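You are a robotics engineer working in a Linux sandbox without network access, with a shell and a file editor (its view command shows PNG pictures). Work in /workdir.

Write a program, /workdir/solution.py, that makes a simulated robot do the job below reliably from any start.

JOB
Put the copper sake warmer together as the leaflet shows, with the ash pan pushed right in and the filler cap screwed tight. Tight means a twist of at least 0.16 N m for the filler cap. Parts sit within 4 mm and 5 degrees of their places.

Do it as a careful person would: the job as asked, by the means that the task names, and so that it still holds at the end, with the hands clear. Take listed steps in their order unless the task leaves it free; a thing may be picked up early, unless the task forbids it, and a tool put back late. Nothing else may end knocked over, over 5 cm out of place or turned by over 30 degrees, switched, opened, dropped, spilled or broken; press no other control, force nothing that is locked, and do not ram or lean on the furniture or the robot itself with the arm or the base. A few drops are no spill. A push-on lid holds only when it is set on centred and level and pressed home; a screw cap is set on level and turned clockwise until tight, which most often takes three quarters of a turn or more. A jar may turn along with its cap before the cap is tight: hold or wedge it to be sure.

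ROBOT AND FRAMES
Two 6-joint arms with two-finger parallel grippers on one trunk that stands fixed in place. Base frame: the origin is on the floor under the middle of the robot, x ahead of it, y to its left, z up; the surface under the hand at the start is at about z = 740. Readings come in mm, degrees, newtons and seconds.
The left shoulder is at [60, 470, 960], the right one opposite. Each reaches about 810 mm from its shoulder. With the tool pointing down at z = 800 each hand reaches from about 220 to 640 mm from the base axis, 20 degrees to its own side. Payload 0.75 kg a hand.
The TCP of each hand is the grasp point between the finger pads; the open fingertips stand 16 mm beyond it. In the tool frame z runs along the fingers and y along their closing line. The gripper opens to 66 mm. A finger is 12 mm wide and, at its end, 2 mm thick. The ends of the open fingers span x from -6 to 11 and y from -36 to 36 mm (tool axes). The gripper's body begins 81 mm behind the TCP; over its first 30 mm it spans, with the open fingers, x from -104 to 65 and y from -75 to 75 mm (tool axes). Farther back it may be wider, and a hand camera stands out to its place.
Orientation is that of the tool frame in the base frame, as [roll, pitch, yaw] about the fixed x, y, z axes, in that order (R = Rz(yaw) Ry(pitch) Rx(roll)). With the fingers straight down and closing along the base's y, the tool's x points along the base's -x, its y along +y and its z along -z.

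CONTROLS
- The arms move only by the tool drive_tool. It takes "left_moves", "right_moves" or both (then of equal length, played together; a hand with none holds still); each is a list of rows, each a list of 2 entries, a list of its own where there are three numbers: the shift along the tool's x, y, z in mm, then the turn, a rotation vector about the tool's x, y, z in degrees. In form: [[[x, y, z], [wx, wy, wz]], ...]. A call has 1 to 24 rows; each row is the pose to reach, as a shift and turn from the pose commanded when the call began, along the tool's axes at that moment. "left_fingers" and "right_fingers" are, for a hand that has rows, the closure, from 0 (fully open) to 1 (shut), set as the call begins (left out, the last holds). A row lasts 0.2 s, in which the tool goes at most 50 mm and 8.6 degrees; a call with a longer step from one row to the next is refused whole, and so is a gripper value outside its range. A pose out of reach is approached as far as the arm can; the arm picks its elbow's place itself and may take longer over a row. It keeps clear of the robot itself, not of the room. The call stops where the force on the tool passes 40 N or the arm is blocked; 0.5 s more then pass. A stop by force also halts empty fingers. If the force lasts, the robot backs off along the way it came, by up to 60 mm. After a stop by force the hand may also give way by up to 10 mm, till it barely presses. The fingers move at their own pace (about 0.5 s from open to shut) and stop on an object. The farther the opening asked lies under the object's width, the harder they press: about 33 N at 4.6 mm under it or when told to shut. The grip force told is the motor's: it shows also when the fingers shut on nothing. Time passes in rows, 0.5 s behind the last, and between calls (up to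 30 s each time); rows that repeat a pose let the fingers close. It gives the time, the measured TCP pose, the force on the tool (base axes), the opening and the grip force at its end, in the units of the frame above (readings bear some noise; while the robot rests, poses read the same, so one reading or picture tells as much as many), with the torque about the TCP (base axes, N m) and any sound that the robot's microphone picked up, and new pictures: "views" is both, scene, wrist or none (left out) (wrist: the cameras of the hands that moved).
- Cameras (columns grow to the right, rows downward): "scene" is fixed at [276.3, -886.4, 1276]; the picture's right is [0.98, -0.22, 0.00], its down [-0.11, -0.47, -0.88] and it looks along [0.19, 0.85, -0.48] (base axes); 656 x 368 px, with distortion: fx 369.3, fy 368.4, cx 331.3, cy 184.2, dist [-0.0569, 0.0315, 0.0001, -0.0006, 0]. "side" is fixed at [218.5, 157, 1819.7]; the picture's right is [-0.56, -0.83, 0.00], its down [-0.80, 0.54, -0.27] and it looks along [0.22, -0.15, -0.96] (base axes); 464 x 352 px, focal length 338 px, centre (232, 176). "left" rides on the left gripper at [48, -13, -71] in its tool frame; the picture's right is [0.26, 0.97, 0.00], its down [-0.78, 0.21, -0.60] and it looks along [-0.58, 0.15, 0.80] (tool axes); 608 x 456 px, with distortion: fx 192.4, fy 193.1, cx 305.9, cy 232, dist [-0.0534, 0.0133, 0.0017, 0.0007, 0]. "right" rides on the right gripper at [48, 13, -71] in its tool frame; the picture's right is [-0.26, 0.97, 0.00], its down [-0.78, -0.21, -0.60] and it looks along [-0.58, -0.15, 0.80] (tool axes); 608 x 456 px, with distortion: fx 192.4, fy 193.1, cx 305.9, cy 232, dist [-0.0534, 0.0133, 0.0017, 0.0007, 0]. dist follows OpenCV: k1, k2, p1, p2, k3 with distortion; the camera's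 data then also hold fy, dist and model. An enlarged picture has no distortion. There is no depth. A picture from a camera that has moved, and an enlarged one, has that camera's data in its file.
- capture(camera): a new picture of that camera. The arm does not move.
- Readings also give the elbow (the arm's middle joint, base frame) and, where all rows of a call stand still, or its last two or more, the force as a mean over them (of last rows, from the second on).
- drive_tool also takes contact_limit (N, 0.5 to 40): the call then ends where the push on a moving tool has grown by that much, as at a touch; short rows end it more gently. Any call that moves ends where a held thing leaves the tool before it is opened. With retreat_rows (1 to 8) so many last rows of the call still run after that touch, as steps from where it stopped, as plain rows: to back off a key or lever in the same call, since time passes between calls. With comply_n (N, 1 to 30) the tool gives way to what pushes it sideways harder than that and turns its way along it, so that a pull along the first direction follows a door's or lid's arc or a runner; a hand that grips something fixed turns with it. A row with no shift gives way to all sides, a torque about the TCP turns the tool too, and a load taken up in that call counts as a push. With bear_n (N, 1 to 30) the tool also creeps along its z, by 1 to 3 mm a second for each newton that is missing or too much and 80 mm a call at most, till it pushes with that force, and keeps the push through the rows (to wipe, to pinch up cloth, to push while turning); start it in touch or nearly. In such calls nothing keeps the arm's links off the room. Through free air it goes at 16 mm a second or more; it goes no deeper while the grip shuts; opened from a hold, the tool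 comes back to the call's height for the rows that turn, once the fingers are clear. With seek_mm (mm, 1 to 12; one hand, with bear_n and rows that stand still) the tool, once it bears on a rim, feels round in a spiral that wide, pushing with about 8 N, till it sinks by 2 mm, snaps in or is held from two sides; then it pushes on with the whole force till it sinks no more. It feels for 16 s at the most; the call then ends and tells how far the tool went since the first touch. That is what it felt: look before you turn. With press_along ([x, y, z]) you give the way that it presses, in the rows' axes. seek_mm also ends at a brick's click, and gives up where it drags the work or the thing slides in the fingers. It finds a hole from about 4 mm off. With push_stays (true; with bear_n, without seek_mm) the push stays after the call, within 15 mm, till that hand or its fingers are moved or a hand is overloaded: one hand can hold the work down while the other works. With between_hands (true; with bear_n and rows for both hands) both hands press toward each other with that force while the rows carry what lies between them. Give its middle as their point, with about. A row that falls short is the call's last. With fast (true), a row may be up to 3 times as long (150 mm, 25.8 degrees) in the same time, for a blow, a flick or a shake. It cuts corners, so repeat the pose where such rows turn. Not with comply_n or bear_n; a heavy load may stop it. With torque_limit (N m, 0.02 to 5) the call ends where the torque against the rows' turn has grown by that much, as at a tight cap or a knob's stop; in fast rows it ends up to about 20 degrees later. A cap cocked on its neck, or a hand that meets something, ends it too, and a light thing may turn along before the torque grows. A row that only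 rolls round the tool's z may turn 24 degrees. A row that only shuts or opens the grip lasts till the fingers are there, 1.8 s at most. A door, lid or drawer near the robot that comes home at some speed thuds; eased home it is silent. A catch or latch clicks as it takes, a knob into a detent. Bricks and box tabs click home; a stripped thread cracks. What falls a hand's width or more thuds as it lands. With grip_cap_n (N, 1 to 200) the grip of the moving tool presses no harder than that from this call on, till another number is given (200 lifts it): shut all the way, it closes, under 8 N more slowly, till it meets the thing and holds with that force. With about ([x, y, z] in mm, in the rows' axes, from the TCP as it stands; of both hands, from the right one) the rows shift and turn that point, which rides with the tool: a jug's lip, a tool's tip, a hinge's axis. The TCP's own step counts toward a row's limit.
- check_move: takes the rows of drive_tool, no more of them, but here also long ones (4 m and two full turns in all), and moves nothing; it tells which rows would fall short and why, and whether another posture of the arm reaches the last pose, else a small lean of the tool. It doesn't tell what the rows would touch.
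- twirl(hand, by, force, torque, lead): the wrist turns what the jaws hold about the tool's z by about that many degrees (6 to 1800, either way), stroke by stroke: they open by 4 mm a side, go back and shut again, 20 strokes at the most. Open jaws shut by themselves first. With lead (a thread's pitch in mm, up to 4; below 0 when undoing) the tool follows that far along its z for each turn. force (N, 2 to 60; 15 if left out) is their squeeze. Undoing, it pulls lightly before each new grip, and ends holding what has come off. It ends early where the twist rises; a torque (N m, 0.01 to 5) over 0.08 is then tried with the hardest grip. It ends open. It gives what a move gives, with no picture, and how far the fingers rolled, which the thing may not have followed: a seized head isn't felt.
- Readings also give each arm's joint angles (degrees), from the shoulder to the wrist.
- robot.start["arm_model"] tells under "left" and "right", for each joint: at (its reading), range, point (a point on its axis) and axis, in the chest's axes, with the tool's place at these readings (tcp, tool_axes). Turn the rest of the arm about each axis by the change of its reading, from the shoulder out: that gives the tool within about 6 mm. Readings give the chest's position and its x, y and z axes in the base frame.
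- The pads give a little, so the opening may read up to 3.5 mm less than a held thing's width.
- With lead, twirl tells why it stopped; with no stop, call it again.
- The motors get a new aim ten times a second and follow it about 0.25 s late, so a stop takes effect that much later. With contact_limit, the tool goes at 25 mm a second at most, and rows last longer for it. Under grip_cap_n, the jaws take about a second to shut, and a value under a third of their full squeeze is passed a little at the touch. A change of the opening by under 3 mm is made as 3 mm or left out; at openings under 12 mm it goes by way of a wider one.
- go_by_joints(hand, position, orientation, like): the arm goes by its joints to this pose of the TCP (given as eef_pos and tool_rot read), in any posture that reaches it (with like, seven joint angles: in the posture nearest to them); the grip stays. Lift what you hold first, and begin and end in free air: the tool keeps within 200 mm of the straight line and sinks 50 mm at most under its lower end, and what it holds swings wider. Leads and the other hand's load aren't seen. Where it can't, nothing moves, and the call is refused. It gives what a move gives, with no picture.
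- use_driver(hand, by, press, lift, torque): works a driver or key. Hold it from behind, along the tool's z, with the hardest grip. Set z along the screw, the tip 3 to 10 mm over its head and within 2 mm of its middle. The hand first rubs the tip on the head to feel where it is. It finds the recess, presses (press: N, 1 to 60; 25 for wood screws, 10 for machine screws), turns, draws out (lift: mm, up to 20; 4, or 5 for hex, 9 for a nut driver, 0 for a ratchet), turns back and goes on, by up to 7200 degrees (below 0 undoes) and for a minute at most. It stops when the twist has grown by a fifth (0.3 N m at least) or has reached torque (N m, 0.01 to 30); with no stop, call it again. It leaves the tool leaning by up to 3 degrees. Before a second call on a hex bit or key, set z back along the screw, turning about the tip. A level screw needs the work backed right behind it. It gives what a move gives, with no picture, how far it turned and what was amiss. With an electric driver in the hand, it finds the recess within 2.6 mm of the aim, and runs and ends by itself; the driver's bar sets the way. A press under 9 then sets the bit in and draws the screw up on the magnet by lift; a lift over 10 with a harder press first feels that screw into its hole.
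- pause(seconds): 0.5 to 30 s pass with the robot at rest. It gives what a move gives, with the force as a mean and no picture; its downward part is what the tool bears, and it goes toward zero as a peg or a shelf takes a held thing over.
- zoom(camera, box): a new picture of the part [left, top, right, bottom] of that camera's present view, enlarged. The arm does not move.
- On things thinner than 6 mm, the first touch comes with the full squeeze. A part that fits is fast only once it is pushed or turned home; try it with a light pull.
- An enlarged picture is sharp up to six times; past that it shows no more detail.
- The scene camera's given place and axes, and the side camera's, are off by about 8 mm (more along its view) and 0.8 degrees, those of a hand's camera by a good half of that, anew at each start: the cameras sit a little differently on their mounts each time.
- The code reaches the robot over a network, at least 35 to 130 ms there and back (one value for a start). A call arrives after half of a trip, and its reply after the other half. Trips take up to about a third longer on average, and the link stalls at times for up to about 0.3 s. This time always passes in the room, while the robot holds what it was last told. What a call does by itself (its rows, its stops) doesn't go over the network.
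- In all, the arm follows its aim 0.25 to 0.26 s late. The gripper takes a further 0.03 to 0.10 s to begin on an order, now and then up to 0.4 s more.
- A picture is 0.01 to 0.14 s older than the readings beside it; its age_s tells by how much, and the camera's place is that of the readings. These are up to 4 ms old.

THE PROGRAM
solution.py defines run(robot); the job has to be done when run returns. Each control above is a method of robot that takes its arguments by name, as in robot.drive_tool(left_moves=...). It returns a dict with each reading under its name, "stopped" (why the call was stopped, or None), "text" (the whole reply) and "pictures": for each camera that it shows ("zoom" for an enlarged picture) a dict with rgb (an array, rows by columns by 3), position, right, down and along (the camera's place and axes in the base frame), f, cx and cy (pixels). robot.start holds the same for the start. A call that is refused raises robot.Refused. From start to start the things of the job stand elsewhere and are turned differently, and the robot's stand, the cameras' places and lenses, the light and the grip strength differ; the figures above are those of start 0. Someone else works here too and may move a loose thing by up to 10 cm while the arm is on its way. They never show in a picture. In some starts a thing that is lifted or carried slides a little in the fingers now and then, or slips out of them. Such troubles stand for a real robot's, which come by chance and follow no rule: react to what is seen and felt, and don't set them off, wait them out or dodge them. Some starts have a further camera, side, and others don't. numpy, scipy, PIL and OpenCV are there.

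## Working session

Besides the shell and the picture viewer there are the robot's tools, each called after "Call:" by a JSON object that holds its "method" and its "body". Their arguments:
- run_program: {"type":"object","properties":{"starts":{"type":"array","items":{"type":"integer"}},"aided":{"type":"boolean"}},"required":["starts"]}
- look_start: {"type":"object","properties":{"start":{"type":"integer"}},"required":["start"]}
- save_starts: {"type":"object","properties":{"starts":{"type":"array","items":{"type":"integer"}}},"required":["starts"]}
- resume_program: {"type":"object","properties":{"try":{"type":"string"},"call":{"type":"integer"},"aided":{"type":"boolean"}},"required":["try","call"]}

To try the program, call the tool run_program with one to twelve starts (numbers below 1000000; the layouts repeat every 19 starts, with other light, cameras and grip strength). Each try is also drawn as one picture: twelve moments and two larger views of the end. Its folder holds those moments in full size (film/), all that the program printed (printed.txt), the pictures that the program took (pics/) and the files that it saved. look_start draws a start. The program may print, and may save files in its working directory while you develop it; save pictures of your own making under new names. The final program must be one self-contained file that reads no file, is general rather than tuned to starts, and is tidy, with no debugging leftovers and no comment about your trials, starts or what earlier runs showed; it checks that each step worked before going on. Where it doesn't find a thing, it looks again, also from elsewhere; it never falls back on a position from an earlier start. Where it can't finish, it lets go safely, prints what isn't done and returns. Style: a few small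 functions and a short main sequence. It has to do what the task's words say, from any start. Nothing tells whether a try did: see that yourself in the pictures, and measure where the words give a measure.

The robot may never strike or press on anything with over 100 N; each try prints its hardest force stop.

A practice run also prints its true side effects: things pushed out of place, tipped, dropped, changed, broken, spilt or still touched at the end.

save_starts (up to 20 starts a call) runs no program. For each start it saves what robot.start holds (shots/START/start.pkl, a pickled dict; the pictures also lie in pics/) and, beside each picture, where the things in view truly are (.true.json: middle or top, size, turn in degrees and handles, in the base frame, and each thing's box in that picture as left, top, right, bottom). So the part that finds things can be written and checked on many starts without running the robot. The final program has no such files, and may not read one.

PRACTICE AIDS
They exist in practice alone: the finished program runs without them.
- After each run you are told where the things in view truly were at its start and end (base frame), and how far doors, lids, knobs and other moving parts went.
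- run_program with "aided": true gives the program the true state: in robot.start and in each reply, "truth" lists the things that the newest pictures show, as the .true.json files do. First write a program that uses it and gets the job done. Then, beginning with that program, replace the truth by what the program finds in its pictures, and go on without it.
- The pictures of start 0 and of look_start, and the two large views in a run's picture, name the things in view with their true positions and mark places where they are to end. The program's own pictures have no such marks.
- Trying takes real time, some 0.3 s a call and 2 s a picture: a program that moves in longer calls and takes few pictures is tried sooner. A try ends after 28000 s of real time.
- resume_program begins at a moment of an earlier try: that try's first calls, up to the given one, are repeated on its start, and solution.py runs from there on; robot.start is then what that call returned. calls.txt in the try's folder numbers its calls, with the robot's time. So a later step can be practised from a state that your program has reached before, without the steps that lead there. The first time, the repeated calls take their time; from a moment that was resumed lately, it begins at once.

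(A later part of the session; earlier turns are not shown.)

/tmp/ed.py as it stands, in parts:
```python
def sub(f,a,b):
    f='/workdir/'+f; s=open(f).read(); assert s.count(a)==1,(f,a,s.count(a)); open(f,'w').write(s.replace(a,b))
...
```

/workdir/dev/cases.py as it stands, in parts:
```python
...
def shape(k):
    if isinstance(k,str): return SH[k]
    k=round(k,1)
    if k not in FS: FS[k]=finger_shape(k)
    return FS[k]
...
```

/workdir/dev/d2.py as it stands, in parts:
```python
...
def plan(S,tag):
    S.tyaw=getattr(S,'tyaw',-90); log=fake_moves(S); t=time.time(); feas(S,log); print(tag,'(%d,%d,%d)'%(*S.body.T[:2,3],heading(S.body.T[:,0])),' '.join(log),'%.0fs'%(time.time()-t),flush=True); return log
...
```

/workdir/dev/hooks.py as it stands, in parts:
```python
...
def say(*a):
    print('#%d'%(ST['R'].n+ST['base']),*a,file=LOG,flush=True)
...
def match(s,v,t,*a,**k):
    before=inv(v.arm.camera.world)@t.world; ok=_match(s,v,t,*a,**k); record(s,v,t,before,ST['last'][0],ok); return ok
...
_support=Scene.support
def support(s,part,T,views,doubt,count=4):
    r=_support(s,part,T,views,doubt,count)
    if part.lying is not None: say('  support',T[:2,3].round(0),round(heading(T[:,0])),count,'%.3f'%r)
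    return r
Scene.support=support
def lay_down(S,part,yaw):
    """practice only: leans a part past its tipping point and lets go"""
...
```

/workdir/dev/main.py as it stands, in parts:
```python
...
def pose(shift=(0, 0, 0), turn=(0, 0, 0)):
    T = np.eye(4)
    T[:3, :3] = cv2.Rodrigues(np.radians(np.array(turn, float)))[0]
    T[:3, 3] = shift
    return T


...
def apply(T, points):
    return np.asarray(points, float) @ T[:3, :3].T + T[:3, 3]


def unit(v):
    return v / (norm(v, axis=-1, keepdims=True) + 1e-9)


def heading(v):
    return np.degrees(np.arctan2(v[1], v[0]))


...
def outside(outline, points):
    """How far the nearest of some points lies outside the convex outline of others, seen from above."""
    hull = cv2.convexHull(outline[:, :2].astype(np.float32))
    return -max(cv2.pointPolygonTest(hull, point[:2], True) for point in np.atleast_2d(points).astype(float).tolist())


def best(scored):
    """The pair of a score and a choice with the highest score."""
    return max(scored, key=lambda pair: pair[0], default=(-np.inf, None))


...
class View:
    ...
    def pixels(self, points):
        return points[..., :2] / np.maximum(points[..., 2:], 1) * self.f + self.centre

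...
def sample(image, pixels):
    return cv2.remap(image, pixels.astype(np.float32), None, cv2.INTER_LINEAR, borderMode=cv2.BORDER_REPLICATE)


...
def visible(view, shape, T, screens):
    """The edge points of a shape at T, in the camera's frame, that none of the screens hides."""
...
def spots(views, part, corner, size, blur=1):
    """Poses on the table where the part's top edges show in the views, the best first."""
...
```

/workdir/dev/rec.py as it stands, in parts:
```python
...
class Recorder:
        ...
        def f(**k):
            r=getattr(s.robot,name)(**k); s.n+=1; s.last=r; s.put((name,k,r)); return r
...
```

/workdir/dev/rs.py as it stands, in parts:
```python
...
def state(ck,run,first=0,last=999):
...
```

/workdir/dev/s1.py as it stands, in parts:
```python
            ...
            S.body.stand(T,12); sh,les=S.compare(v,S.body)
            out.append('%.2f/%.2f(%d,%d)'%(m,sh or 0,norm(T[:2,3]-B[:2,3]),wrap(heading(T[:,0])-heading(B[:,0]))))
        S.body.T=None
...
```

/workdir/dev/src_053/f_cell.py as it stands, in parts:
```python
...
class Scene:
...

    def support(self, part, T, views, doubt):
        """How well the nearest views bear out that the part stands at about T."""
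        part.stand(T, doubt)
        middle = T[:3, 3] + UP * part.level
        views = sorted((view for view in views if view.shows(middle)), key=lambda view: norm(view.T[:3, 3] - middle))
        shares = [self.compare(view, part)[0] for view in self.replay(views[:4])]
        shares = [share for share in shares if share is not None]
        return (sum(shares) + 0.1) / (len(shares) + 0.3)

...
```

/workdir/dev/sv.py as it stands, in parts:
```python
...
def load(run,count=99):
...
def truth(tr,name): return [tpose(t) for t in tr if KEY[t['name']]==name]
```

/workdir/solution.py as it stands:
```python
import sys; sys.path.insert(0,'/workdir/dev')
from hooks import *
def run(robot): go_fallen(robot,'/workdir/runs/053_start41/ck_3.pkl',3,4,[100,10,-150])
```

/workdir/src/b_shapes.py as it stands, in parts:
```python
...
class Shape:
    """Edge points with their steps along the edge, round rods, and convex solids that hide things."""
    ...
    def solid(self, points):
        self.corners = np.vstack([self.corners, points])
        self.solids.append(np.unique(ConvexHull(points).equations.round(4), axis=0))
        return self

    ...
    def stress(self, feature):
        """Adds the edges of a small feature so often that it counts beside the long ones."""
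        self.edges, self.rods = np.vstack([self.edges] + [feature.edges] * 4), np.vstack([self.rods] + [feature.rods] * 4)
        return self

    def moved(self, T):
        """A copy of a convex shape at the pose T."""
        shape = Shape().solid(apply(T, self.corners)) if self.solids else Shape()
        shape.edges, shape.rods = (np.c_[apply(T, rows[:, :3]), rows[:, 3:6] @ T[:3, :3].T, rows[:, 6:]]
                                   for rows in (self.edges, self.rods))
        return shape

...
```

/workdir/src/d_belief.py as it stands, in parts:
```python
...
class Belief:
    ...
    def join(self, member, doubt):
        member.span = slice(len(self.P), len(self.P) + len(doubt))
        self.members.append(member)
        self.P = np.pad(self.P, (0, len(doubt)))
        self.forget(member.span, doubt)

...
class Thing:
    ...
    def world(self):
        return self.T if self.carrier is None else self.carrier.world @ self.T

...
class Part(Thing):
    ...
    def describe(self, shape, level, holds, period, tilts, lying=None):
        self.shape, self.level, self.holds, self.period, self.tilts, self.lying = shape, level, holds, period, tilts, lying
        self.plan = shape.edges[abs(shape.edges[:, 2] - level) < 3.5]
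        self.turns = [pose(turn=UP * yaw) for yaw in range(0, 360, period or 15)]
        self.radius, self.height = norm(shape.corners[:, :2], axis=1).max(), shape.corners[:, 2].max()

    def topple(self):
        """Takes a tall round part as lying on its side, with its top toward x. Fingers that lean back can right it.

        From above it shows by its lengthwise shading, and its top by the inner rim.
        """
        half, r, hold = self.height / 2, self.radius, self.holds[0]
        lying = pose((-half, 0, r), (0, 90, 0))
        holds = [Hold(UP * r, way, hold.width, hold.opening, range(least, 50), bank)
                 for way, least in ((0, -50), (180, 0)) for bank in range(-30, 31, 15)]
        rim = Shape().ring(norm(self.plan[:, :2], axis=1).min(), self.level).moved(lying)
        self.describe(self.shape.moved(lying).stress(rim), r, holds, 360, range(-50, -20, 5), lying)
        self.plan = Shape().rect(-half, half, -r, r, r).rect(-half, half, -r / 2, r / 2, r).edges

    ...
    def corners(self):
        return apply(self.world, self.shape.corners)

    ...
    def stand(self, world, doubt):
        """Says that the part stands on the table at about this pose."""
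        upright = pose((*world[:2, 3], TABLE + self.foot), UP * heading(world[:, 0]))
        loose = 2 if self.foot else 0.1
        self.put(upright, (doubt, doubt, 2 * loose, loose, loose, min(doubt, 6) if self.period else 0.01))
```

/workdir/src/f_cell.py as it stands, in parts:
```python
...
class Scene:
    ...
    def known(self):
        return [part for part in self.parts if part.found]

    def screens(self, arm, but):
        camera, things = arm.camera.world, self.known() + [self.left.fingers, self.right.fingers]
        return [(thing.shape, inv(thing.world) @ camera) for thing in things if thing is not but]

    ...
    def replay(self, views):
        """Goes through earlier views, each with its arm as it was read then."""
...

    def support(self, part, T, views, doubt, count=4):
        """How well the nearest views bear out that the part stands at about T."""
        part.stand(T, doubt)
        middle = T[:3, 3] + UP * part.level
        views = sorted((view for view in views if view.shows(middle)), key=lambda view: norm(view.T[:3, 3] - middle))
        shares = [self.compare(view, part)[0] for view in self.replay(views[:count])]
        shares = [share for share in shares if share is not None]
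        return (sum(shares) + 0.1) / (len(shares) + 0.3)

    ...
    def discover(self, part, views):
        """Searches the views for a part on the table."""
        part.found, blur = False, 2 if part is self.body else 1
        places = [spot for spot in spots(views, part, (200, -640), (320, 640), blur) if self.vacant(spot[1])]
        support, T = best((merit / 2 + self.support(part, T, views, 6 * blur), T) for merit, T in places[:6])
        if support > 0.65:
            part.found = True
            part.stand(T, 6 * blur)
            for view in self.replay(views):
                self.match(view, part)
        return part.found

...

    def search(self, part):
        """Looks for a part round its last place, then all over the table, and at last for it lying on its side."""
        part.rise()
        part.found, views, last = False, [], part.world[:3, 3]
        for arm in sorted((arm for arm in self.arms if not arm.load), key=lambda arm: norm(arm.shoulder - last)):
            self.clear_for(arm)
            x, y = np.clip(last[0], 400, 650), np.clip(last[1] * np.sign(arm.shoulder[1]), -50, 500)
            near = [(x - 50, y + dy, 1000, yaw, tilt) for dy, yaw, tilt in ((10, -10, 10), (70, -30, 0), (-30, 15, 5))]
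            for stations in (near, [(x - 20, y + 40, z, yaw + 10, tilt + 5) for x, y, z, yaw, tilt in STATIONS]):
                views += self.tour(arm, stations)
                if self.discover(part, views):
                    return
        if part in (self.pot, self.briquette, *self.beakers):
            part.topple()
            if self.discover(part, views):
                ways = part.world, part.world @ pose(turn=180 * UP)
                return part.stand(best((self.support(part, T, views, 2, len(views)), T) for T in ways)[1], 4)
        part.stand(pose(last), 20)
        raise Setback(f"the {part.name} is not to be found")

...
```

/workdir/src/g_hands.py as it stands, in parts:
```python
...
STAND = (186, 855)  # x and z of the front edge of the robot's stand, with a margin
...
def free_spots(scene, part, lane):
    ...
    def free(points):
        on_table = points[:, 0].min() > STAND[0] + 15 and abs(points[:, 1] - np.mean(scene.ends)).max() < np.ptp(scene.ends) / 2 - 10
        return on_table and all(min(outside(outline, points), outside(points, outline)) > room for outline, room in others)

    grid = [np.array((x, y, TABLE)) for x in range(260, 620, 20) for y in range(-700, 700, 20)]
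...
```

```bash
cd /workdir; cat src/a_geometry.py src/c_vision.py
```

```text
"""Puts the copper sake warmer together with two soft arms and their hand cameras.

Lengths are in mm and angles in degrees. A pose is a 4 x 4 matrix; a twist is a shift and a
rotation vector. Every part is known by its edges. One Kalman filter holds the poses of the parts
together with the errors of the arms' readings, and each picture corrects both.
"""
import itertools
from collections import namedtuple
from functools import partial

import cv2
import numpy as np
from numpy.linalg import inv, norm, solve
from scipy.spatial import ConvexHull
from scipy.spatial.transform import Rotation

TABLE = 740.0
UP = np.array([0.0, 0.0, 1.0])
TILTS, STEEP_TILTS = range(0, 50, 5), range(0, 70, 5)
RANDOM = np.random.default_rng(0)


class Setback(Exception):
    """Something did not go as it should."""


class Missing(Setback):
    """A part has to be looked for anew."""

    def __init__(self, part, reason="is not where it was"):
        super().__init__(f"the {part.name} {reason}")
        self.part = part


# ---------------------------------------------------------------- geometry

def pose(shift=(0, 0, 0), turn=(0, 0, 0)):
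    T = np.eye(4)
    T[:3, :3] = cv2.Rodrigues(np.radians(np.array(turn, float)))[0]
    T[:3, 3] = shift
    return T


def rotvec(T):
    return Rotation.from_matrix(T[:3, :3]).as_rotvec(degrees=True)


def apply(T, points):
    return np.asarray(points, float) @ T[:3, :3].T + T[:3, 3]


def unit(v):
    return v / (norm(v, axis=-1, keepdims=True) + 1e-9)


def heading(v):
    return np.degrees(np.arctan2(v[1], v[0]))


def tilt_of(T):
    return np.degrees(np.arccos(-T[2, 2].clip(-1, 1)))


def nudge(d):
    return pose(d[:3], d[3:])


def gap(A, B):
    """The twist from A to B, in the axes of A."""
    D = inv(A) @ B
    return np.r_[D[:3, 3], rotvec(D)]


def twist(A, B):
    """The twist from A to B, in base axes."""
    return np.r_[B[:3, 3] - A[:3, 3], rotvec(B @ inv(A))]


def twisted(T, d):
    out = pose(turn=d[3:]) @ T
    out[:3, 3] = T[:3, 3] + d[:3]
    return out


def raised(T, height):
    return pose(UP * height) @ T


def adjoint(T):
    """Maps a twist in the frame T to the same motion in the frame above it."""
    R = T[:3, :3]
    return np.block([[R, np.radians(np.cross(T[:3, 3], R.T).T)], [0 * R, R]])


def around(point, reach):
    return point + reach * np.vstack([np.eye(3), -np.eye(3)])


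def outside(outline, points):
    """How far the nearest of some points lies outside the convex outline of others, seen from above."""
    hull = cv2.convexHull(outline[:, :2].astype(np.float32))
    return -max(cv2.pointPolygonTest(hull, point[:2], True) for point in np.atleast_2d(points).astype(float).tolist())


def best(scored):
    """The pair of a score and a choice with the highest score."""
    return max(scored, key=lambda pair: pair[0], default=(-np.inf, None))


# ---------------------------------------------------------------- pictures

class View:
    """An undistorted picture, with the arm's reading at that moment."""

    def __init__(self, picture, arm):
        self.rgb, self.f, self.centre = picture["rgb"], picture["f"], np.array([picture["cx"], picture["cy"]])
        self.size = np.array(self.rgb.shape[1::-1])
        self.tone = cv2.GaussianBlur(np.log(self.rgb.astype(np.float32) + 25), (0, 0), 0.8)
        self.arm, self.reading, self.fields = arm, arm.latest, {}
        self.T = arm.camera.world

    def pixels(self, points):
        return points[..., :2] / np.maximum(points[..., 2:], 1) * self.f + self.centre

    def contains(self, points):
        pixels = self.pixels(points)
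        return (points[..., 2] > 15) & (pixels > 3).all(-1) & (pixels < self.size - 4).all(-1)

    def shows(self, points):
        """Whether points of the base frame lie in the picture, short of the fingers."""
        points = apply(inv(self.T), points)
        return self.contains(points) & (points[..., 1] < -0.1 * points[..., 2])

    def field(self, blur):
        if blur not in self.fields:
            self.fields[blur] = edge_field(self.tone, blur)
        return self.fields[blur]

    def linearise(self, edges, T):
        """The pixels of edge points, the normals and weights there, and the pixels' change with a twist of T."""
        points = apply(T, edges[:, :3])
        slope = np.concatenate([np.tile(np.eye(2), (len(points), 1, 1)), -points[:, :2, None] / points[:, 2:, None]], 2)
        slope = slope * self.f / points[:, 2:, None] @ T[:3, :3]
        tangents = (slope @ edges[:, 3:, None])[..., 0]
        change = np.concatenate([slope, np.radians(np.cross(edges[:, None, :3], slope))], 2)
        return self.pixels(points), unit(tangents[:, ::-1] * [1, -1]), np.minimum(1, norm(tangents, axis=1) / 5), change


def sample(image, pixels):
    return cv2.remap(image, pixels.astype(np.float32), None, cv2.INTER_LINEAR, borderMode=cv2.BORDER_REPLICATE)


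def doubled(normals):
    """Directions with their angle doubled, so that opposite ones count alike."""
    return np.stack([normals[..., 0] ** 2 - normals[..., 1] ** 2, 2 * normals[..., 0] * normals[..., 1]], -1)


def edge_field(tone, blur):
    smooth = cv2.GaussianBlur(tone, (0, 0), blur)
    gradient = np.stack([cv2.Sobel(smooth, -1, 1, 0), cv2.Sobel(smooth, -1, 0, 1)], -1) / 8
    return doubled(gradient).sum(2) / ((gradient ** 2).sum((2, 3))[..., None] + 0.0015 / blur ** 1.5)


def visible(view, shape, T, screens):
    """The edge points of a shape at T, in the camera's frame, that none of the screens hides."""
    eye = inv(T)[:3, 3]
    edges = shape.outline(eye)
    edges = edges[view.contains(apply(T, edges[:, :3]))]
    edges = edges[~shape.hides(edges[:, :3], eye, -0.15)]
    for screen, back in screens:
        edges = edges[~screen.hides(apply(back @ T, edges[:, :3]), back[:3, 3], 1.5)]
    return edges


def guesses(view, edges, T, spread, count):
    """Twists of T, drawn from the covariance spread, at which the edges lie best on the picture's."""
    pixels, normals, weights, change = view.linearise(edges[::len(edges) // 150 + 1], T)
    scatter = np.linalg.cholesky(spread + 1e-9 * np.eye(6))
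    change = change @ scatter
    blurred = np.sqrt((change ** 2).sum((1, 2)).mean())
    leaders = np.zeros((1, 6))
    for width in (1.2, 0.4, 0.15):
        drawn = np.vstack([leaders, np.resize(leaders, (1500, 6)) + RANDOM.normal(0, width, (1500, 6))])
        field = view.field(int(np.clip(blurred * width / 7, 1, 4)))
        found = sample(field, pixels + (drawn @ change.reshape(-1, 6).T).reshape(len(drawn), -1, 2))
        merit = np.einsum("ijk,jk->i", found, doubled(normals) * weights[:, None]) / weights.sum() - 0.002 * (drawn ** 2).sum(1)
        leaders = drawn[np.argsort(-merit)[:300]]
        across = leaders @ np.einsum("ij,ijk->ki", normals, change)
        kept = [0]
        for k in range(len(leaders)):
            if len(kept) < 15 and abs(across[kept] - across[k]).mean(1).min() > 2:
                kept.append(k)
        leaders = leaders[kept]
    return leaders[:count] @ scatter.T


def edge_peaks(view, pixels, normals, reach):
    """Places and strengths of the picture's edges along each normal."""
    steps = np.arange(-reach - 2, reach + 3)[:, None] * normals[:, None] + pixels[:, None]
    aside = normals[:, None, ::-1] * [1, -1]
    left, right = (sum(sample(view.tone, steps + side * k * aside) for k in (0.7, 2.3)) / 2 for side in (-1, 1))
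    slope = norm((left + right)[:, 2:] - (left + right)[:, :-2], axis=2) / 4
    slant = norm(left - right, axis=2)[:, 2:-2] / 3
    a, b, c = slope[:, :-2], slope[:, 1:-1], slope[:, 2:]
    peak = (b >= a) & (b > c)
    places = np.arange(-reach, reach + 1) + peak * 0.5 * (a - c) / np.minimum(a - 2 * b + c, -1e-9)
    return places, peak * b ** 2 / (b ** 2 + 0.02 ** 2 + 5 * slant ** 2)


def fit(view, edges, T, prior, spread, scales):
    """Pulls the edges onto the picture's. Gives the pose, the share that matches, and the information won."""
    stiffness = inv(spread + 1e-9 * np.eye(6))
    fine = max(0.7, 0.25 * view.f / np.median(apply(T, edges[:, :3])[:, 2]))
    for scale in np.array(scales) * fine:
        pixels, normals, weights, change = view.linearise(edges, T)
        places, strengths = edge_peaks(view, pixels, normals, int(2.5 * scale) + 2)
        J, d, pull = np.einsum("ij,ijk->ik", normals, change), np.zeros(6), stiffness @ gap(T, prior)
        for _ in range(4):
            miss = places - (J @ d)[:, None]
            near = strengths * np.exp(-0.5 * (miss / scale) ** 2)
            weighted = J.T * weights / (near.sum(1) + 0.25) / (3 * scale ** 2)
            information = weighted * near.sum(1) @ J
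            d = solve(stiffness + information, pull + weighted @ (near * places).sum(1))
        T = T @ nudge(d)
    matched = (strengths * np.exp(-0.5 * (miss / (1.4 * fine)) ** 2)).max(1)
    facing = weights[:, None] * (1.1 + doubled(normals) @ unit(np.array([[1, 0], [1, 1], [0, 1], [-1, 1]])).T)
    facing = np.c_[facing, 2.2 * weights[:, None] - facing]
    return T, (np.average(matched, weights=weights) + (matched @ facing / facing.sum(0)).min()) / 2, information


def best_fit(view, shape, prior, spread, screens, least=25):
    """The best of several fits round the prior, or None if too few of the shape's edge points are in view."""
    edges = visible(view, shape, prior, screens)
    if len(edges) < least:
        return None
    scales = np.minimum((3, 2, 1.3, 1), 1 + np.sqrt(np.trace(spread[:3, :3])) / 2)
    fits = [fit(view, edges, prior @ nudge(d), prior, spread, scales) for d in guesses(view, edges, prior, spread, 4)]
    stiffness = inv(spread + 1e-9 * np.eye(6))
    T = max(fits, key=lambda f: f[1] - 0.002 * gap(prior, f[0]) @ stiffness @ gap(prior, f[0]))[0]
    edges = visible(view, shape, T, screens)
    return fit(view, edges, T, prior, spread, (1.3, 1, 1)) if len(edges) >= least else None


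def top_view(views, height, corner, size, blur):
    """The views' edges laid onto a level plane, in cells of 2 mm."""
    x, y = np.meshgrid(*(corner[k] + 2.0 * np.arange(size[k]) for k in (0, 1)))
    grid = np.stack([x, y, 0 * x + height], -1)
    total, count = 0, 0
    for view in views:
        points = apply(inv(view.T), grid)
        weight = view.shows(grid) * np.minimum(1, view.f / 0.7 / np.maximum(points[..., 2], 1)) ** 2
        total = total + weight[..., None] * edge_field(sample(view.tone, view.pixels(points)), blur)
        count = count + weight[..., None]
    return (total / (count + 0.5)).astype(np.float32)


def table_ends(views, taken):
    """The y of the first long edge on either side of some points on the table."""
    strength, y = -top_view(views, TABLE, (260, -900), (170, 900), 3)[..., 0].mean(1).clip(None, 0), np.arange(-900, 900, 2)
    sides = y < taken[:, 1].min() - 50, y > taken[:, 1].max() + 50
    return [min(y[side & (strength >= 0.6 * strength[side].max())], key=abs) for side in sides]


def spots(views, part, corner, size, blur=1):
    """Poses on the table where the part's top edges show in the views, the best first."""
    field = top_view(views, TABLE + part.foot + part.level, corner, size, blur)
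    edges = part.plan
    half = int(norm(edges[:, :2], axis=1).max() / 2) + 2
    yaws = np.arange(0, part.period, 120 * blur / half) if part.period else [0]
    merit, turn = np.full(field.shape[:2], -1.0), np.zeros(field.shape[:2])
    for yaw in yaws:
        R = pose(turn=UP * yaw)[:2, :2]
        columns, rows = (edges[:, :2] @ R.T / 2 + half).round().astype(int).T
        kernel = np.zeros((2 * half + 1, 2 * half + 1, 2), np.float32)
        np.add.at(kernel, (rows, columns), -doubled(unit(edges[:, 3:])[:, :2] @ R.T) / len(edges))
        score = sum(cv2.filter2D(field[..., k], -1, kernel[..., k], borderType=cv2.BORDER_CONSTANT) for k in (0, 1))
        turn[score > merit] = yaw
        merit = np.maximum(merit, score)
    rows, columns = np.nonzero(merit == cv2.dilate(merit, np.ones((9, 9))))
    order = np.argsort(-merit[rows, columns])[:25]
    return [(merit[r, c], pose((corner[0] + 2 * c, corner[1] + 2 * r, TABLE + part.foot), UP * turn[r, c]))
            for r, c in zip(rows[order], columns[order])]
```

```bash
cd /workdir; cat src/e_arm.py; cat dev/ed.py dev/rs.py dev/rs2.py dev/fall.sh dev/sol.sh dev/final.sh
```

```text
# ---------------------------------------------------------------- arms

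def tool_pose(point, yaw, tilt):
    """The fingers at point, leaning by tilt toward the heading yaw, the camera behind them."""
    return pose(point, UP * yaw) @ pose(turn=(0, 180 - tilt, 0))


def camera_pose(picture):
    T = pose(picture["position"])
    T[:3, :3] = Rotation.from_matrix(np.c_[picture["right"], picture["down"], picture["along"]]).as_matrix()
    return T


class Arm:
    """An arm whose readings are off by errors of its joints, their sag, its stand, and a passing rest."""
    STEADY = (1.5, 1.5, 1.5, 3, 2.5, 3) + (0.1, 0.1, 0.3, 0.3) + (5, 5, 5, 1, 1, 0.01)
    PASSING = (0.7, 0.7, 0.7, 0.15, 0.15, 0.15)
    MOUNT = (3, 3, 6, 0.6, 0.6, 0.6)
    FRICTION = np.array([0.12, 0.3, 0.45, 0.12, 0.15, 0.12])
    GIVE = np.degrees(np.degrees(0.001 / np.array([43, 265, 227, 78, 37, 10])))
    FLEX = np.array([0.4, 0.4, 0.4, 0.03, 0.03, 0.03])
    GAIN, TRUST = 20, 1.5

    def __init__(self, robot, belief, name):
        self.robot, self.belief, self.name = robot, belief, name
        model, picture = robot.start["arm_model"][name], robot.start["pictures"][name]
        joints = np.array(model["point"] + [model["tcp"]])[[1, 3, 5, 7]]
        self.shoulder = joints[0] + robot.start["chest position"]
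        self.upper, self.fore, self.hand = norm(np.diff(joints, axis=0), axis=1)
        self.errors, self.reading, self.pressing = np.zeros(22), None, 0
        belief.join(self, self.STEADY + self.PASSING)
        self.note(robot.start)
        self.command, self.mount = self.reading, inv(self.reading) @ camera_pose(picture)
        self.lens = picture["f"], np.array([picture["cx"], picture["cy"]])
        self.picture_size, self.drawn = np.array(picture["rgb"].shape[1::-1]), self.opening
        self.camera = Thing(belief, None, self, self.mount, self.MOUNT)
        self.fingers = Thing(belief, finger_shape(self.opening), self, pose(), (1, 1, 1.5, 0.3, 0.3, 0.3))

    def note(self, reply):
        reading = pose(reply[self.name + "_eef_pos"])
        reading[:3, :3] = Rotation.from_euler("xyz", reply[self.name + "_tool_rot"], degrees=True).as_matrix()
        roll, self.wrist = -np.sign(self.shoulder[1]) * np.array(reply[self.name + "_joint angles"])[[4, 6]]
        self.latest, self.opening = (reading, roll), reply[self.name + "_width"]
        self.recall(*self.latest)

    def recall(self, reading, roll):
        """Takes a tool pose and a forearm roll as the present ones; the passing errors fade with the way gone."""
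        way = 0 if self.reading is None else norm(twist(self.reading, reading) * [1, 1, 1, 3, 3, 3])
        keep = np.exp(-way / 120)
        self.belief.forget(slice(self.span.stop - 6, self.span.stop), self.PASSING, keep)
        self.errors[-6:] *= keep
        self.reading, self.roll = reading, roll

    def limbs(self, T):
        """The elbow, which is up, the wrist, and the axis across the arm."""
        wrist = T[:3, 3] - self.hand * T[:3, 2]
        reach, out = norm(wrist - self.shoulder), unit(wrist - self.shoulder)
        across = unit(np.cross(UP, out))
        ahead = (self.upper ** 2 - self.fore ** 2 + reach ** 2) / 2 / reach
        rise = np.sqrt(max(self.upper ** 2 - ahead ** 2, 400))
        return self.shoulder + ahead * out + rise * np.cross(out, across), wrist, across

    def posture(self, T):
        """The sine of the wrist's least bend on the way down to T, and the last joint's angle there."""
        elbow, wrist, across = self.limbs(T)
        axis = np.cross(unit(wrist - elbow), T[:3, 2])
        return norm(axis - min(0, axis @ across) * across), np.degrees(np.arccos(unit(axis) @ T[:3, 1]))

    def swivel(self, T):
        """How far the hand at T is turned out of the arm's plane, seen from above."""
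        return (heading(T[:, 1]) - heading(T[:3, 3] - self.shoulder) + 90) % 360 - 180

    def neutral(self):
        """The hand high over its present place, hanging in the arm's plane."""
        point = np.maximum(self.reading[:3, 3], (-np.inf, -np.inf, 1030))
        return self.within_reach(tool_pose(point, heading(point - self.shoulder), 10))

    def jacobian(self, T):
        """The tool's twist for one degree of each joint."""
        elbow, wrist, across = self.limbs(T)
        forearm = unit(wrist - elbow)
        hinge, now = np.cross(forearm, T[:3, 2]), pose(turn=forearm * self.roll)[:3, :3] @ across
        axes = np.array([UP, across, across, forearm, unit(hinge * np.sign(hinge @ now) + 0.05 * now), T[:3, 2]])
        points = np.array([self.shoulder, self.shoulder, elbow, wrist, wrist, wrist])
        return np.vstack([np.radians(np.cross(axes, T[:3, 3] - points)).T, axes.T])

    def error_model(self, reading):
        J = self.jacobian(reading)
        return np.c_[J, (J * J[2])[:, 1:5], adjoint(pose(self.shoulder - reading[:3, 3])), np.eye(6)]

    @property
    def world(self):
        return twisted(self.reading, self.error_model(self.reading) @ self.errors)

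    @property
    def load(self):
        return next((part for part in self.belief.members if isinstance(part, Part) and part.carrier is self), None)

    def influence(self):
        G = np.zeros((6, len(self.belief.P)))
        G[:, self.span] = adjoint(pose(self.world[:3, 3])) @ self.error_model(self.reading)
        return G

    def correct(self, d):
        self.errors += d

    def as_read(self, T):
        """What the arm will read when it truly stands at T."""
        guess = twisted(T, -self.error_model(T) @ self.errors)
        return twisted(T, -self.error_model(guess) @ self.errors)

    def slack(self, T):
        """How much farther the arm could stretch from the pose T."""
        wrist = T[:3, 3] - self.hand * T[:3, 2] - self.shoulder
        return min(self.upper + self.fore - 6 - norm(wrist), norm(wrist[:2]) - 170)

    def within_reach(self, T):
        """The pose, drawn toward the shoulder as far as need be."""
        inward = pose(2 * unit((self.shoulder - T[:3, 3]) * [1, 1, 0]))
        while self.slack(T) < 0 and norm((T[:3, 3] - self.shoulder)[:2]) > 400:
            T = inward @ T
        return T

    def call(self, control, **arguments):
        reply = getattr(self.robot, control)(**arguments)
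        for arm in self.belief.members:
            if isinstance(arm, Arm):
                arm.note(reply)
                if reply["stopped"]:
                    arm.command, arm.pressing = arm.reading, 0
        if abs(self.opening - self.drawn) > 0.3:
            self.fingers.shape, self.drawn = finger_shape(self.opening), self.opening
        return reply

    def send(self, poses, **options):
        rows = []
        for before, T in zip([self.command] + poses, poses):
            way = twist(before, T)
            steps = int(max(norm(way[:3]) / 48, norm(way[3:]) / 8.3)) + 1
            rows += [gap(self.command, twisted(before, way * (k + 1) / steps)) for k in range(steps)]
        self.command = poses[-1]
        return self.call("drive_tool", **{self.name + "_moves": np.reshape(rows, (-1, 2, 3)).tolist()}, **options)

    def move(self, goal, speed=130, force=None):
        """Goes straight to a true pose. Without a force to exert, it has to get there."""
        start, way = self.world, twist(self.world, goal)
        legs = int(max(norm(way[:3]), 5.5 * norm(way[3:])) / (3.3 * speed)) + 1
        for leg in range(legs):
            aim = twisted(start, way * (leg + 1) / legs)
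            stopped = self.glide(aim, speed, force)
            if self.load and self.opening < self.load.hold.width - 4.5:
                raise Missing(self.load)
            if force is None and (stopped or norm(twist(self.world, aim)[:3]) > 30):
                raise Setback(f"the {self.name} arm does not get through")

    def glide(self, goal, speed, force):
        """One call's way. Each joint's aim leads it by its friction, and by the force to exert."""
        start, way = self.reading, twist(self.reading, self.as_read(goal))
        share = np.linspace(0, 1, min(21, int(max(norm(way[:3]), 5.5 * norm(way[3:])) / speed * 5 + 3)))
        path = [twisted(start, way * s) for s in share - 0.5 * np.sin(2 * np.pi * share) / (2 * np.pi)]
        lead, aims, turned = solve(self.jacobian(start), twist(start, self.command)), [], 0
        for before, T in zip(path, path[1:]):
            J = self.jacobian(T)
            step, friction = solve(J, twist(before, T)), self.FRICTION + [0, 0.056 * abs(J[2, 1]), 0, 0, 0, 0]
            lead, turned = np.clip(lead + self.GAIN * step, -friction, friction), turned + step
            aims.append(twisted(T, J @ (lead if force is None else lead + self.GIVE * (force @ J[:3]))))
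        if self.pressing or force is not None:
            pressing, passing = 0 if force is None else norm(force), slice(self.span.stop - 6, self.span.stop)
            self.belief.P[passing, passing] += np.diag(self.FLEX * (4 + abs(pressing - self.pressing))) ** 2
            self.pressing = pressing
        stopped = self.send(aims + aims[-1:])["stopped"]
        if force is None and not stopped:
            J = self.jacobian(self.reading)
            seen = np.clip(solve(J, twist(self.reading, self.command)), -friction, friction)
            trust = np.minimum(1, abs(turned) / self.TRUST)
            self.command = twisted(self.reading, J @ (seen + trust * (lead - seen)))
        return stopped

    def unwind(self):
        """Takes a wrist that has turned over back to its usual posture, high over the table."""
        T = self.neutral()
        orientation = Rotation.from_matrix(T[:3, :3]).as_euler("xyz", degrees=True).tolist()
        self.call("go_by_joints", hand=self.name, position=T[:3, 3].tolist(), orientation=orientation,
                  like=self.robot.start[self.name + "_joint angles"])
        self.command = self.reading

    def spin(self, angle, step=12, **options):
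        """Turns the last joint alone, clockwise as seen from behind the fingers."""
        turns = [*np.linspace(0, angle, int(abs(angle) / step) + 2)[1:].tolist(), float(angle)]
        self.command = self.command @ pose(turn=UP * angle)
        return self.call("drive_tool", **{self.name + "_moves": [[[0, 0, 0], [0, 0, turn]] for turn in turns]}, **options)

    def travel(self, goal, height):
        """Goes to a pose by way of the given height; a slanting hand goes higher, to keep its wrist bent."""
        height = max(height, 680 + 7 * max(tilt_of(self.world), tilt_of(goal)))
        for T in (self.world, goal):
            if abs(self.swivel(T) - self.swivel(self.world)) > 150:
                self.move(self.neutral())
            if T[2, 3] < height - 15:
                self.move(self.within_reach(raised(T, height - T[2, 3])))
        self.move(self.within_reach(goal))

    def grip(self, opening):
        self.send([self.command] * 4, **{self.name + "_fingers": float(np.clip(1 - opening / 66, 0, 1))})

    def view(self, points=None):
        """A picture enlarged onto some points of the base frame, or of all that lies before the fingers."""
        f, centre = self.lens
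        middle, width = centre - [0, 0.42 * f], 2.1 * f
        if points is not None:
            seen = apply(inv(self.camera.world), points)
            pixels = np.clip(seen[:, :2] / np.maximum(seen[:, 2:], 20) * f + centre, 0, 2 * centre)
            middle = (pixels.min(0) + pixels.max(0)) / 2
            width = np.clip((np.ptp(pixels, axis=0) * [1, 4 / 3]).max() + 30, 100, 1.9 * centre[0])
        half = width * np.array([0.5, 0.375])
        middle = np.clip(middle, half, np.maximum(half, self.picture_size - half))
        box = [int(edge) for edge in np.r_[middle - half, middle + half]]
        picture = self.robot.zoom(camera=self.name, box=box)["pictures"]["zoom"]
        self.latest = camera_pose(picture) @ inv(self.mount), self.roll
        self.recall(*self.latest)
        return View(picture, self)


def sub(f,a,b):
    f='/workdir/'+f; s=open(f).read(); assert s.count(a)==1,(f,a,s.count(a)); open(f,'w').write(s.replace(a,b))
def redef(f,name,new):
    """replace a top-level def"""
    import re
    f='/workdir/'+f; s=open(f).read(); m=re.search(r'^def %s\(.*?(?=^\n\n(?:def |class |# -|[A-Z_]+ =)|\Z)'%name,s,re.S|re.M); assert m,name
    tail='\n\n' if m.end()==len(s) else ''
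    open(f,'w').write(s[:m.start()]+new.strip('\n')+'\n'+tail+s[m.end():])
"""offline replay of a search: rs.py CK RUN PARTINDEX [first last]"""
from sv import *
import sys,copy
def state(ck,run,first=0,last=999):
    S,_=pickle.load(open(ck,'rb')); F=Scene(Fake(pickle.load(open('/workdir/shots/0/start.pkl','rb'))))
    for p,q in zip(S.parts,F.parts):
        for k,v in vars(q).items():
            if k not in('belief','carrier','T','span','found','hold','origin') and not isinstance(v,(Thing,Arm)): setattr(p,k,v)
        if isinstance(p.carrier,Part): p.shape=p.seated
    views=[]
    for n,(name,k,r) in enumerate(entries(run+'/log.pkl')):
        if n>last: break
        if name=='zoom':
            a=getattr(S,k['camera']); pic=r['pictures']['zoom']; a.latest=camera_pose(pic)@inv(a.mount),a.roll; a.recall(*a.latest)
            a.fingers.shape=finger_shape(a.opening)
            if n>=first: views.append(View(pic,a))
        elif 'left_eef_pos' in r:
            for a in S.arms: a.note(r)
    return S,views
if __name__=='__main__':
    S,views=state(sys.argv[1],sys.argv[2],*map(int,sys.argv[4:])); part=S.parts[int(sys.argv[3])]; part.found=False
    for v in S.replay(views):
        for t in S.known(): S.match(v,t,.55)
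    for lying in (0,1):
        if lying: part.topple()
        places=[s for s in spots(views,part,(200,-640),(320,640)) if S.vacant(s[1])]
        for m,T in places[:6]:
            print(lying,T[:2,3],round(heading(T[:,0])),'merit %.2f'%m,'support %.2f'%S.support(part,T,views,6),'seen',sum(v.shows(T[:3,3]+UP*part.level) for v in views),
                  *(['ways %.3f %.3f'%tuple(S.support(part,T@pose(turn=UP*a),views,3,99) for a in (0,180))] if lying else []))
"""scores of true and false candidates in surveys"""
from sv import *
import sys
for run in sys.argv[1:]:
    run=glob.glob('/workdir/runs/'+run+'*')[0]
    S,views,tr=load(run,12)
    for v in S.replay(views):
        if not S.body.found: S.discover(S.body,[v])
        S.match(v,v.arm.fingers); S.body.found and S.match(v,S.body,.55)
    for v in S.replay(views): S.match(v,S.body,.55)
    out=[]
    for part in S.parts[1:]:
        places=[s for s in spots(views,part,(200,-640),(320,640)) if S.vacant(s[1])][:6]
        sc=[(m/2+S.support(part,T,views,6),m,min(norm(T[:2,3]-t[:2,3]) for t in truth(tr,part.name))<20) for m,T in places]
        t=max([s for s in sc if s[2]],default=(0,0)); f=max([s for s in sc if not s[2]],default=(0,0))
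        out.append('%s %.2f(%.2f)/%.2f'%(part.name[:2]+part.name[-1],t[0],t[0]-t[1]/2,f[0])); S.discover(part,views)
    print(run[-11:],' '.join(out),flush=True)
#!/bin/bash
# fall.sh RUN STEP PARTINDEX "yaws"
D=$(ls -d /workdir/runs/$1*|head -1); grep -h "CHECKPOINT $2\$" $D/trace.txt
printf "import sys; sys.path.insert(0,'/workdir/dev')\nfrom hooks import *\ndef run(robot): go_fallen(robot,'$D/ck_$2.pkl',$2,$3,[$4])\n" > /workdir/solution.py
#!/bin/bash
# sol.sh CKRUN FIRST LAST TRIES  |  sol.sh - LAST TRIES     (ck_k is saved before step k; 0 survey 1 body 2 pan 3 pot 4 briq 5 grill 6 cover 7,8 beakers 9,10 lids 11 therm 12 cap)
if [ "$1" = "-" ]; then C="go(robot,last=$2,tries=$3)"; else D=$(ls -d /workdir/runs/$1*|head -1); C="go(robot,'$D/ck_$2.pkl',$2,$3,$4)"; grep -h "CHECKPOINT $2\$" $D/trace.txt; fi
printf "import sys; sys.path.insert(0,'/workdir/dev')\nfrom hooks import *\ndef run(robot): $C\n" > /workdir/solution.py
#!/bin/bash
cd /workdir/dev && python3 -c "import build; open('/workdir/solution.py','w').write(build.text())" && python3 -m py_compile /workdir/solution.py && wc -l /workdir/solution.py
```

```bash
cd /workdir/dev; cat > _e.py <<'EOF'
from ed import *
sub('src/b_shapes.py','shape = Shape().solid(apply(T, self.corners)) if self.solids else Shape()','shape = Shape().solid(apply(T, self.corners))')
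sub('src/d_belief.py','''        """Takes a tall round part as lying on its side, with its top toward x. Fingers that lean back can right it.

        From above it shows by its lengthwise shading, and its top by the inner rim.
        """
''','''        """Takes a tall round part as lying on its side, with its top toward x. Fingers that lean back can right it."""
''')
sub('src/d_belief.py','''        rim = Shape().ring(norm(self.plan[:, :2], axis=1).min(), self.level).moved(lying)
        self.describe(self.shape.moved(lying).stress(rim), r,''','''        self.describe(self.shape.moved(lying), r,''')
sub('src/f_cell.py','def support(self, part, T, views, doubt, count=4):','def support(self, part, T, views, doubt):')
sub('src/f_cell.py','self.replay(views[:count])','self.replay(views[:4])')
sub('src/f_cell.py','''                ways = part.world, part.world @ pose(turn=180 * UP)
                return part.stand(best((self.support(part, T, views, 2, len(views)), T) for T in ways)[1], 4)
''','''                reverse = self.openness(part, views, 1) < self.openness(part, views, -1)
                return part.stand(part.world @ pose(turn=180 * reverse * UP), 4)
''')
sub('src/f_cell.py','''    def search(self, part):
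''','''    def openness(self, part, views, end):
        """Whether the front or back end of a lying part is its mouth, which shows more shades than a flat bottom."""
        middle = (1 + end) * part.shape.corners[:, 0].max()
        ring, vote = Shape().ring(0.65 * part.level, middle), 0
        for view in self.replay(views):
            T = inv(view.T) @ part.world @ part.lying
            points = visible(view, ring, T, self.screens(view.arm, part))[:, :3]
            if len(points) == len(ring.edges) and end * unit(inv(T)[:3, 3] - middle * UP)[2] > 0.15:
                vote += sample(view.tone, view.pixels(apply(T, points))[None]).mean(2).std() - 0.18
        return vote

    def search(self, part):
''')
sub('src/g_hands.py','''        on_table = points[:, 0].min() > STAND[0] + 15 and abs(points[:, 1] - np.mean(scene.ends)).max() < np.ptp(scene.ends) / 2 - 10
        return on_table and all(min(outside(outline, points), outside(points, outline)) > room for outline, room in others)
''','''        x, y = points.T[:2]
        return (x.min() > STAND[0] + 15 and min(scene.ends) + 10 < y.min() and y.max() < max(scene.ends) - 10
                and all(min(outside(other, points), outside(points, other)) > room for other, room in others))
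''')
sub('dev/hooks.py','''def support(s,part,T,views,doubt,count=4):
    r=_support(s,part,T,views,doubt,count)
    if part.lying is not None: say('  support',T[:2,3].round(0),round(heading(T[:,0])),count,'%.3f'%r)
    return r
Scene.support=support
''','''def support(s,part,T,views,doubt):
    r=_support(s,part,T,views,doubt)
    if part.lying is not None: say('  support',T[:2,3].round(0),round(heading(T[:,0])),'%.3f'%r)
    return r
Scene.support=support
_open=Scene.openness
def openness(s,part,views,end):
    r=_open(s,part,views,end); say('  openness',end,'%.2f'%r); return r
Scene.openness=openness
''')
EOF
python3 _e.py; cat > rs3.py <<'EOF'
from rs import *
CASES=[('053_start41/ck_3','057_start41',4,0,19,(474,409),171),('053_start46/ck_7','054_start46',5,0,38,(613,-269),105),
('053_start41/ck_3','061_start41',4,58,95,(484,442),10),('053_start41/ck_3','061_start41',4,168,206,(419,359),27)]
for ck,run,i,first,last,tr,yaw in CASES:
    S,views=state('/workdir/runs/%s.pkl'%ck,'/workdir/runs/'+run,first,last); part=S.parts[i]; part.found=False
    for v in S.replay(views):
        for t in S.known(): S.match(v,t,.55)
    up=S.discover(part,views); part.topple(); ok=S.discover(part,views)
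    print(run,up,ok,part.world[:2,3].round(),round(heading(part.world[:,0])),'true',tr,yaw,'open %.2f %.2f'%(S.openness(part,views,1),S.openness(part,views,-1)))
EOF
time python3 rs3.py
cat > rs4.py <<'EOF'
"""body's single-view score"""
from sv import *
import sys
for run in sys.argv[1:]:
  for run in sorted(glob.glob('/workdir/runs/'+run+'*')):
    if not os.path.exists(run+'/log.pkl'): continue
    S,views,tr=load(run,12); out=[]; part=S.body; P=S.belief.P.copy()
    for v in S.replay(views[:4]):
        places=[s for s in spots([v],part,(200,-640),(320,640),2)][:6]
        sc=[(m/2+S.support(part,T,[v],12),m,min(norm(T[:2,3]-t[:2,3]) for t in truth(tr,part.name))<60) for m,T in places]
        t=max([s for s in sc if s[2]],default=(0,0)); f=max([s for s in sc if not s[2]],default=(0,0))
        out.append('%.2f/%.2f'%(t[0],f[0]))
    print(run[-11:],' '.join(out),flush=True)
EOF
time python3 rs4.py 053 051 2>&1 | tail -20
```

```text
057_start41 False True [476. 410.] -10 true (474, 409) 171 open 0.00 0.59
054_start46 False True [ 608. -274.] 106 true (613, -269) 105 open 0.49 -0.06
061_start41 False True [484. 442.] 10 true (484, 442) 10 open 0.00 -0.41
061_start41 False True [419. 359.] 27 true (419, 359) 27 open 0.00 -0.12
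Traceback (most recent call last):
  File "/workdir/dev/rs4.py", line 6, in <module>
    if not os.path.exists(run+'/log.pkl'): continue
           ^^
NameError: name 'os' is not defined. Did you forget to import 'os'?
real	0m29.626s
user	0m45.951s
sys	0m0.262s

real	0m0.405s
user	0m0.549s
sys	0m0.055s
```

```bash
cd /workdir/dev; sed -i 's/^import sys/import sys,os/' rs4.py; time python3 rs4.py 053 051 2>&1 | tail -20; ./fall.sh 053_start41 3 4 "10,-150"
```

```text
053_start39 0.73/0.45 0.00/0.39 0.77/0.36 0.00/0.34
053_start40 0.93/0.56 0.00/0.30 0.88/0.44 0.48/0.48
053_start41 0.78/0.43 0.00/0.39 0.75/0.60 0.00/0.39
053_start42 0.99/0.58 0.00/0.29 0.43/0.46 0.00/0.47
053_start43 0.90/0.52 0.00/0.35 0.95/0.57 0.43/0.45
053_start46 0.79/0.42 0.00/0.40 0.00/0.40 0.00/0.39
053_start51 0.94/0.63 0.00/0.33 0.92/0.64 0.43/0.38
053_start55 0.81/0.49 0.00/0.36 0.45/0.41 0.00/0.36
051_start27 0.66/0.43 0.00/0.39 0.00/0.41 0.00/0.34
051_start28 0.86/0.56 0.00/0.34 0.81/0.40 0.43/0.42
051_start29 0.86/0.60 0.00/0.30 0.89/0.61 0.43/0.45
051_start30 0.86/0.47 0.00/0.40 0.42/0.51 0.00/0.37
051_start31 0.83/0.49 0.00/0.39 0.86/0.51 0.43/0.41
051_start32 0.91/0.60 0.00/0.32 0.90/0.65 0.42/0.39
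051_start33 0.83/0.45 0.00/0.39 0.78/0.37 0.00/0.37
051_start34 0.76/0.55 0.00/0.34 0.85/0.45 0.00/0.34
051_start37 0.87/0.58 0.00/0.33 0.84/0.46 0.41/0.41
051_start38 0.92/0.54 0.00/0.36 0.43/0.42 0.00/0.44
#257 CHECKPOINT 3
real	3m56.481s
user	4m20.342s
sys	0m0.429s
```

```bash
cd /workdir/dev; cat > _e.py <<'EOF'
from ed import *
sub('src/f_cell.py','if support > 0.65:','if support > 0.7 - 0.05 * blur:')
EOF
python3 _e.py; cat ../solution.py
```

```text
import sys; sys.path.insert(0,'/workdir/dev')
from hooks import *
def run(robot): go_fallen(robot,'/workdir/runs/053_start41/ck_3.pkl',3,4,[10,-150])
```

Call:
{"method": "resume_program", "body": {"try": "053_start41", "call": 257}}

```text
start 41: the program ran to its end; ended at 683 s after 161 calls; force stops 0; side effects: none; picture: runs/062_start41/film.png
truly, at the start (base frame, mm): copper warmer body middle [656.0, 55.0, 809.0], turned -95.0 degrees; ash pan middle [390.0, 239.0, 755.0], turned -87.0 degrees; iron fire pot middle [529.0, 416.0, 778.0], turned -115.0 degrees; charcoal briquette middle [459.0, 324.0, 763.0], turned -98.0 degrees; snack grill middle [702.0, 308.0, 772.0], turned 10.0 degrees; bath cover middle [470.0, -297.0, 757.0], turned -125.0 degrees; tin beaker middle [617.0, -195.0, 798.0], turned -96.0 degrees; beaker lid middle [352.0, 74.0, 754.0], turned -106.0 degrees; tin beaker middle [616.0, -316.0, 798.0], turned -83.0 degrees; beaker lid middle [373.0, -79.0, 754.0], turned -53.0 degrees; sake thermometer middle [629.0, 454.0, 786.0], turned -90.0 degrees; filler cap middle [468.0, 67.0, 749.0], turned -66.0 degrees
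truly, at the end (base frame, mm): copper warmer body middle [473.0, 0.0, 809.0], turned -110.0 degrees; ash pan middle [464.0, 108.0, 768.0], turned -110.0 degrees; iron fire pot middle [506.0, 95.0, 844.0], turned -169.0 degrees; charcoal briquette middle [459.0, 324.0, 763.0], turned -98.0 degrees; snack grill middle [579.0, 521.0, 772.0], turned -30.0 degrees; bath cover middle [470.0, -297.0, 757.0], turned -125.0 degrees; tin beaker middle [617.0, -195.0, 798.0], turned -96.0 degrees; beaker lid middle [362.0, -201.0, 754.0], turned -121.0 degrees; tin beaker middle [616.0, -316.0, 798.0], turned -83.0 degrees; beaker lid middle [280.0, -141.0, 754.0], turned -38.0 degrees; sake thermometer middle [629.0, 454.0, 786.0], turned -90.0 degrees; filler cap middle [281.0, -220.0, 749.0], turned -6.0 degrees
laid fire pot [453. 417. 764.] 10
#280 the fire pot is not where it was
found False [496. 415. 740.] 0
stood None [496. 415. 740.]
laid fire pot [456. 415. 764.] -150
#308 the fire pot is not where it was
found True [409. 392. 740.] -147
stood None [408. 390. 740.]
None
```

```bash
cd /workdir/runs/062_start41; grep -E "open|support|SOUND|SETB" trace.txt | cut -c1-150; ls film | tail -3; ls ov | tail -2
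```

```text
#280 SETBACK the fire pot is not where it was
#308 SETBACK the fire pot is not where it was
#351   support [408. 364.] -168 0.239
#351   support [ 298. -574.] 91 0.271
#351   support [416. 394.] 29 0.622
#351   support [ 240. -574.] -91 0.308
#351   support [780. -46.] -91 0.476
#351   support [784. -22.] 91 0.430
#351   openness 1 0.00
#351   openness -1 0.18
09_640s.png
10_674s.png
11_683s.png
410.jpg
415.jpg
```

View /workdir/runs/062_start41/film.png

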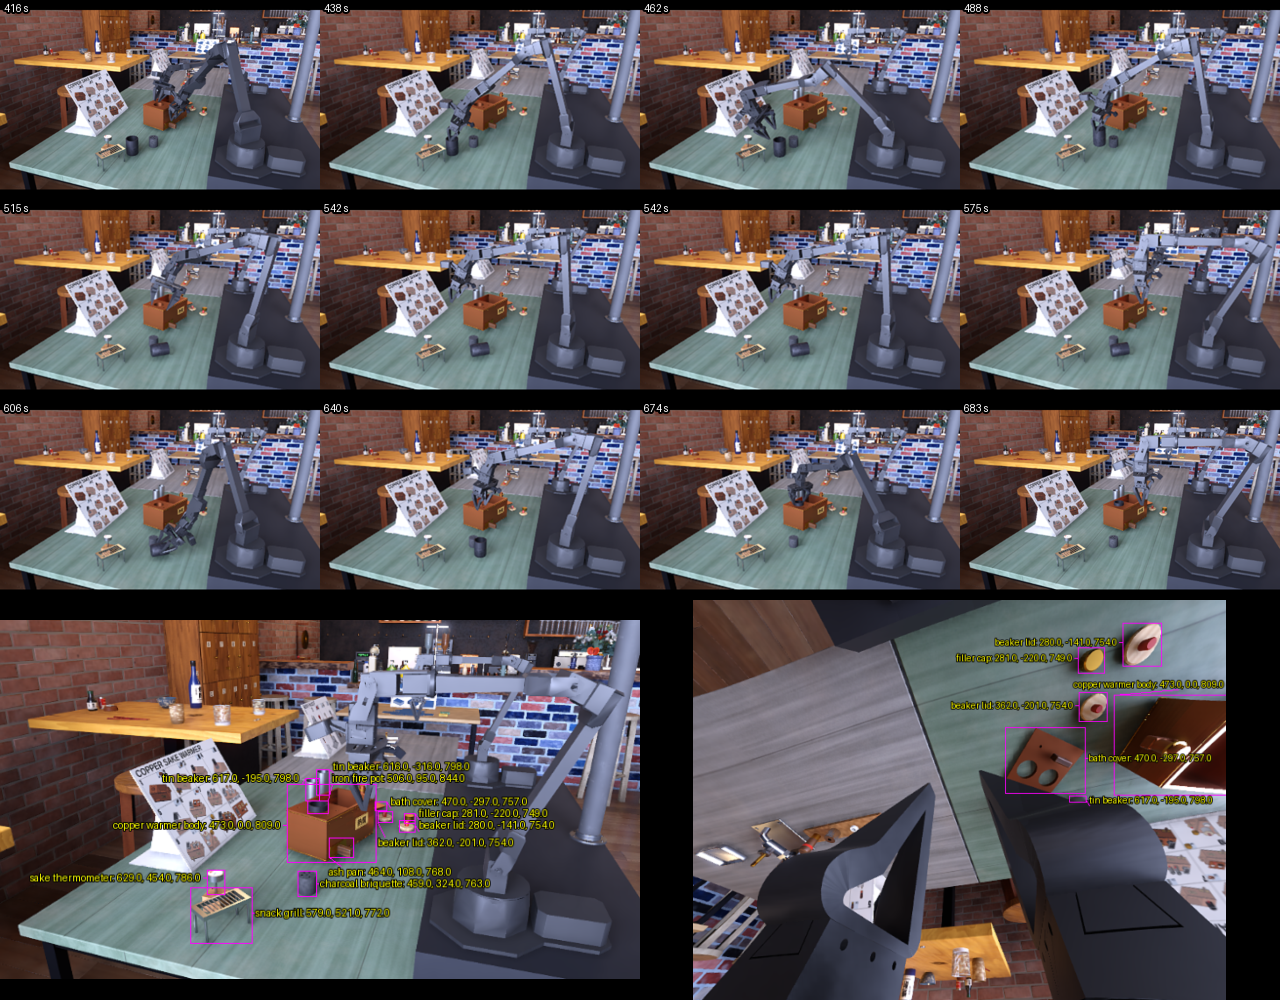

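```bash
cd /workdir/dev; ./sol.sh - 99 5; cp -r ../src src_063
```

```text
(no output)
```

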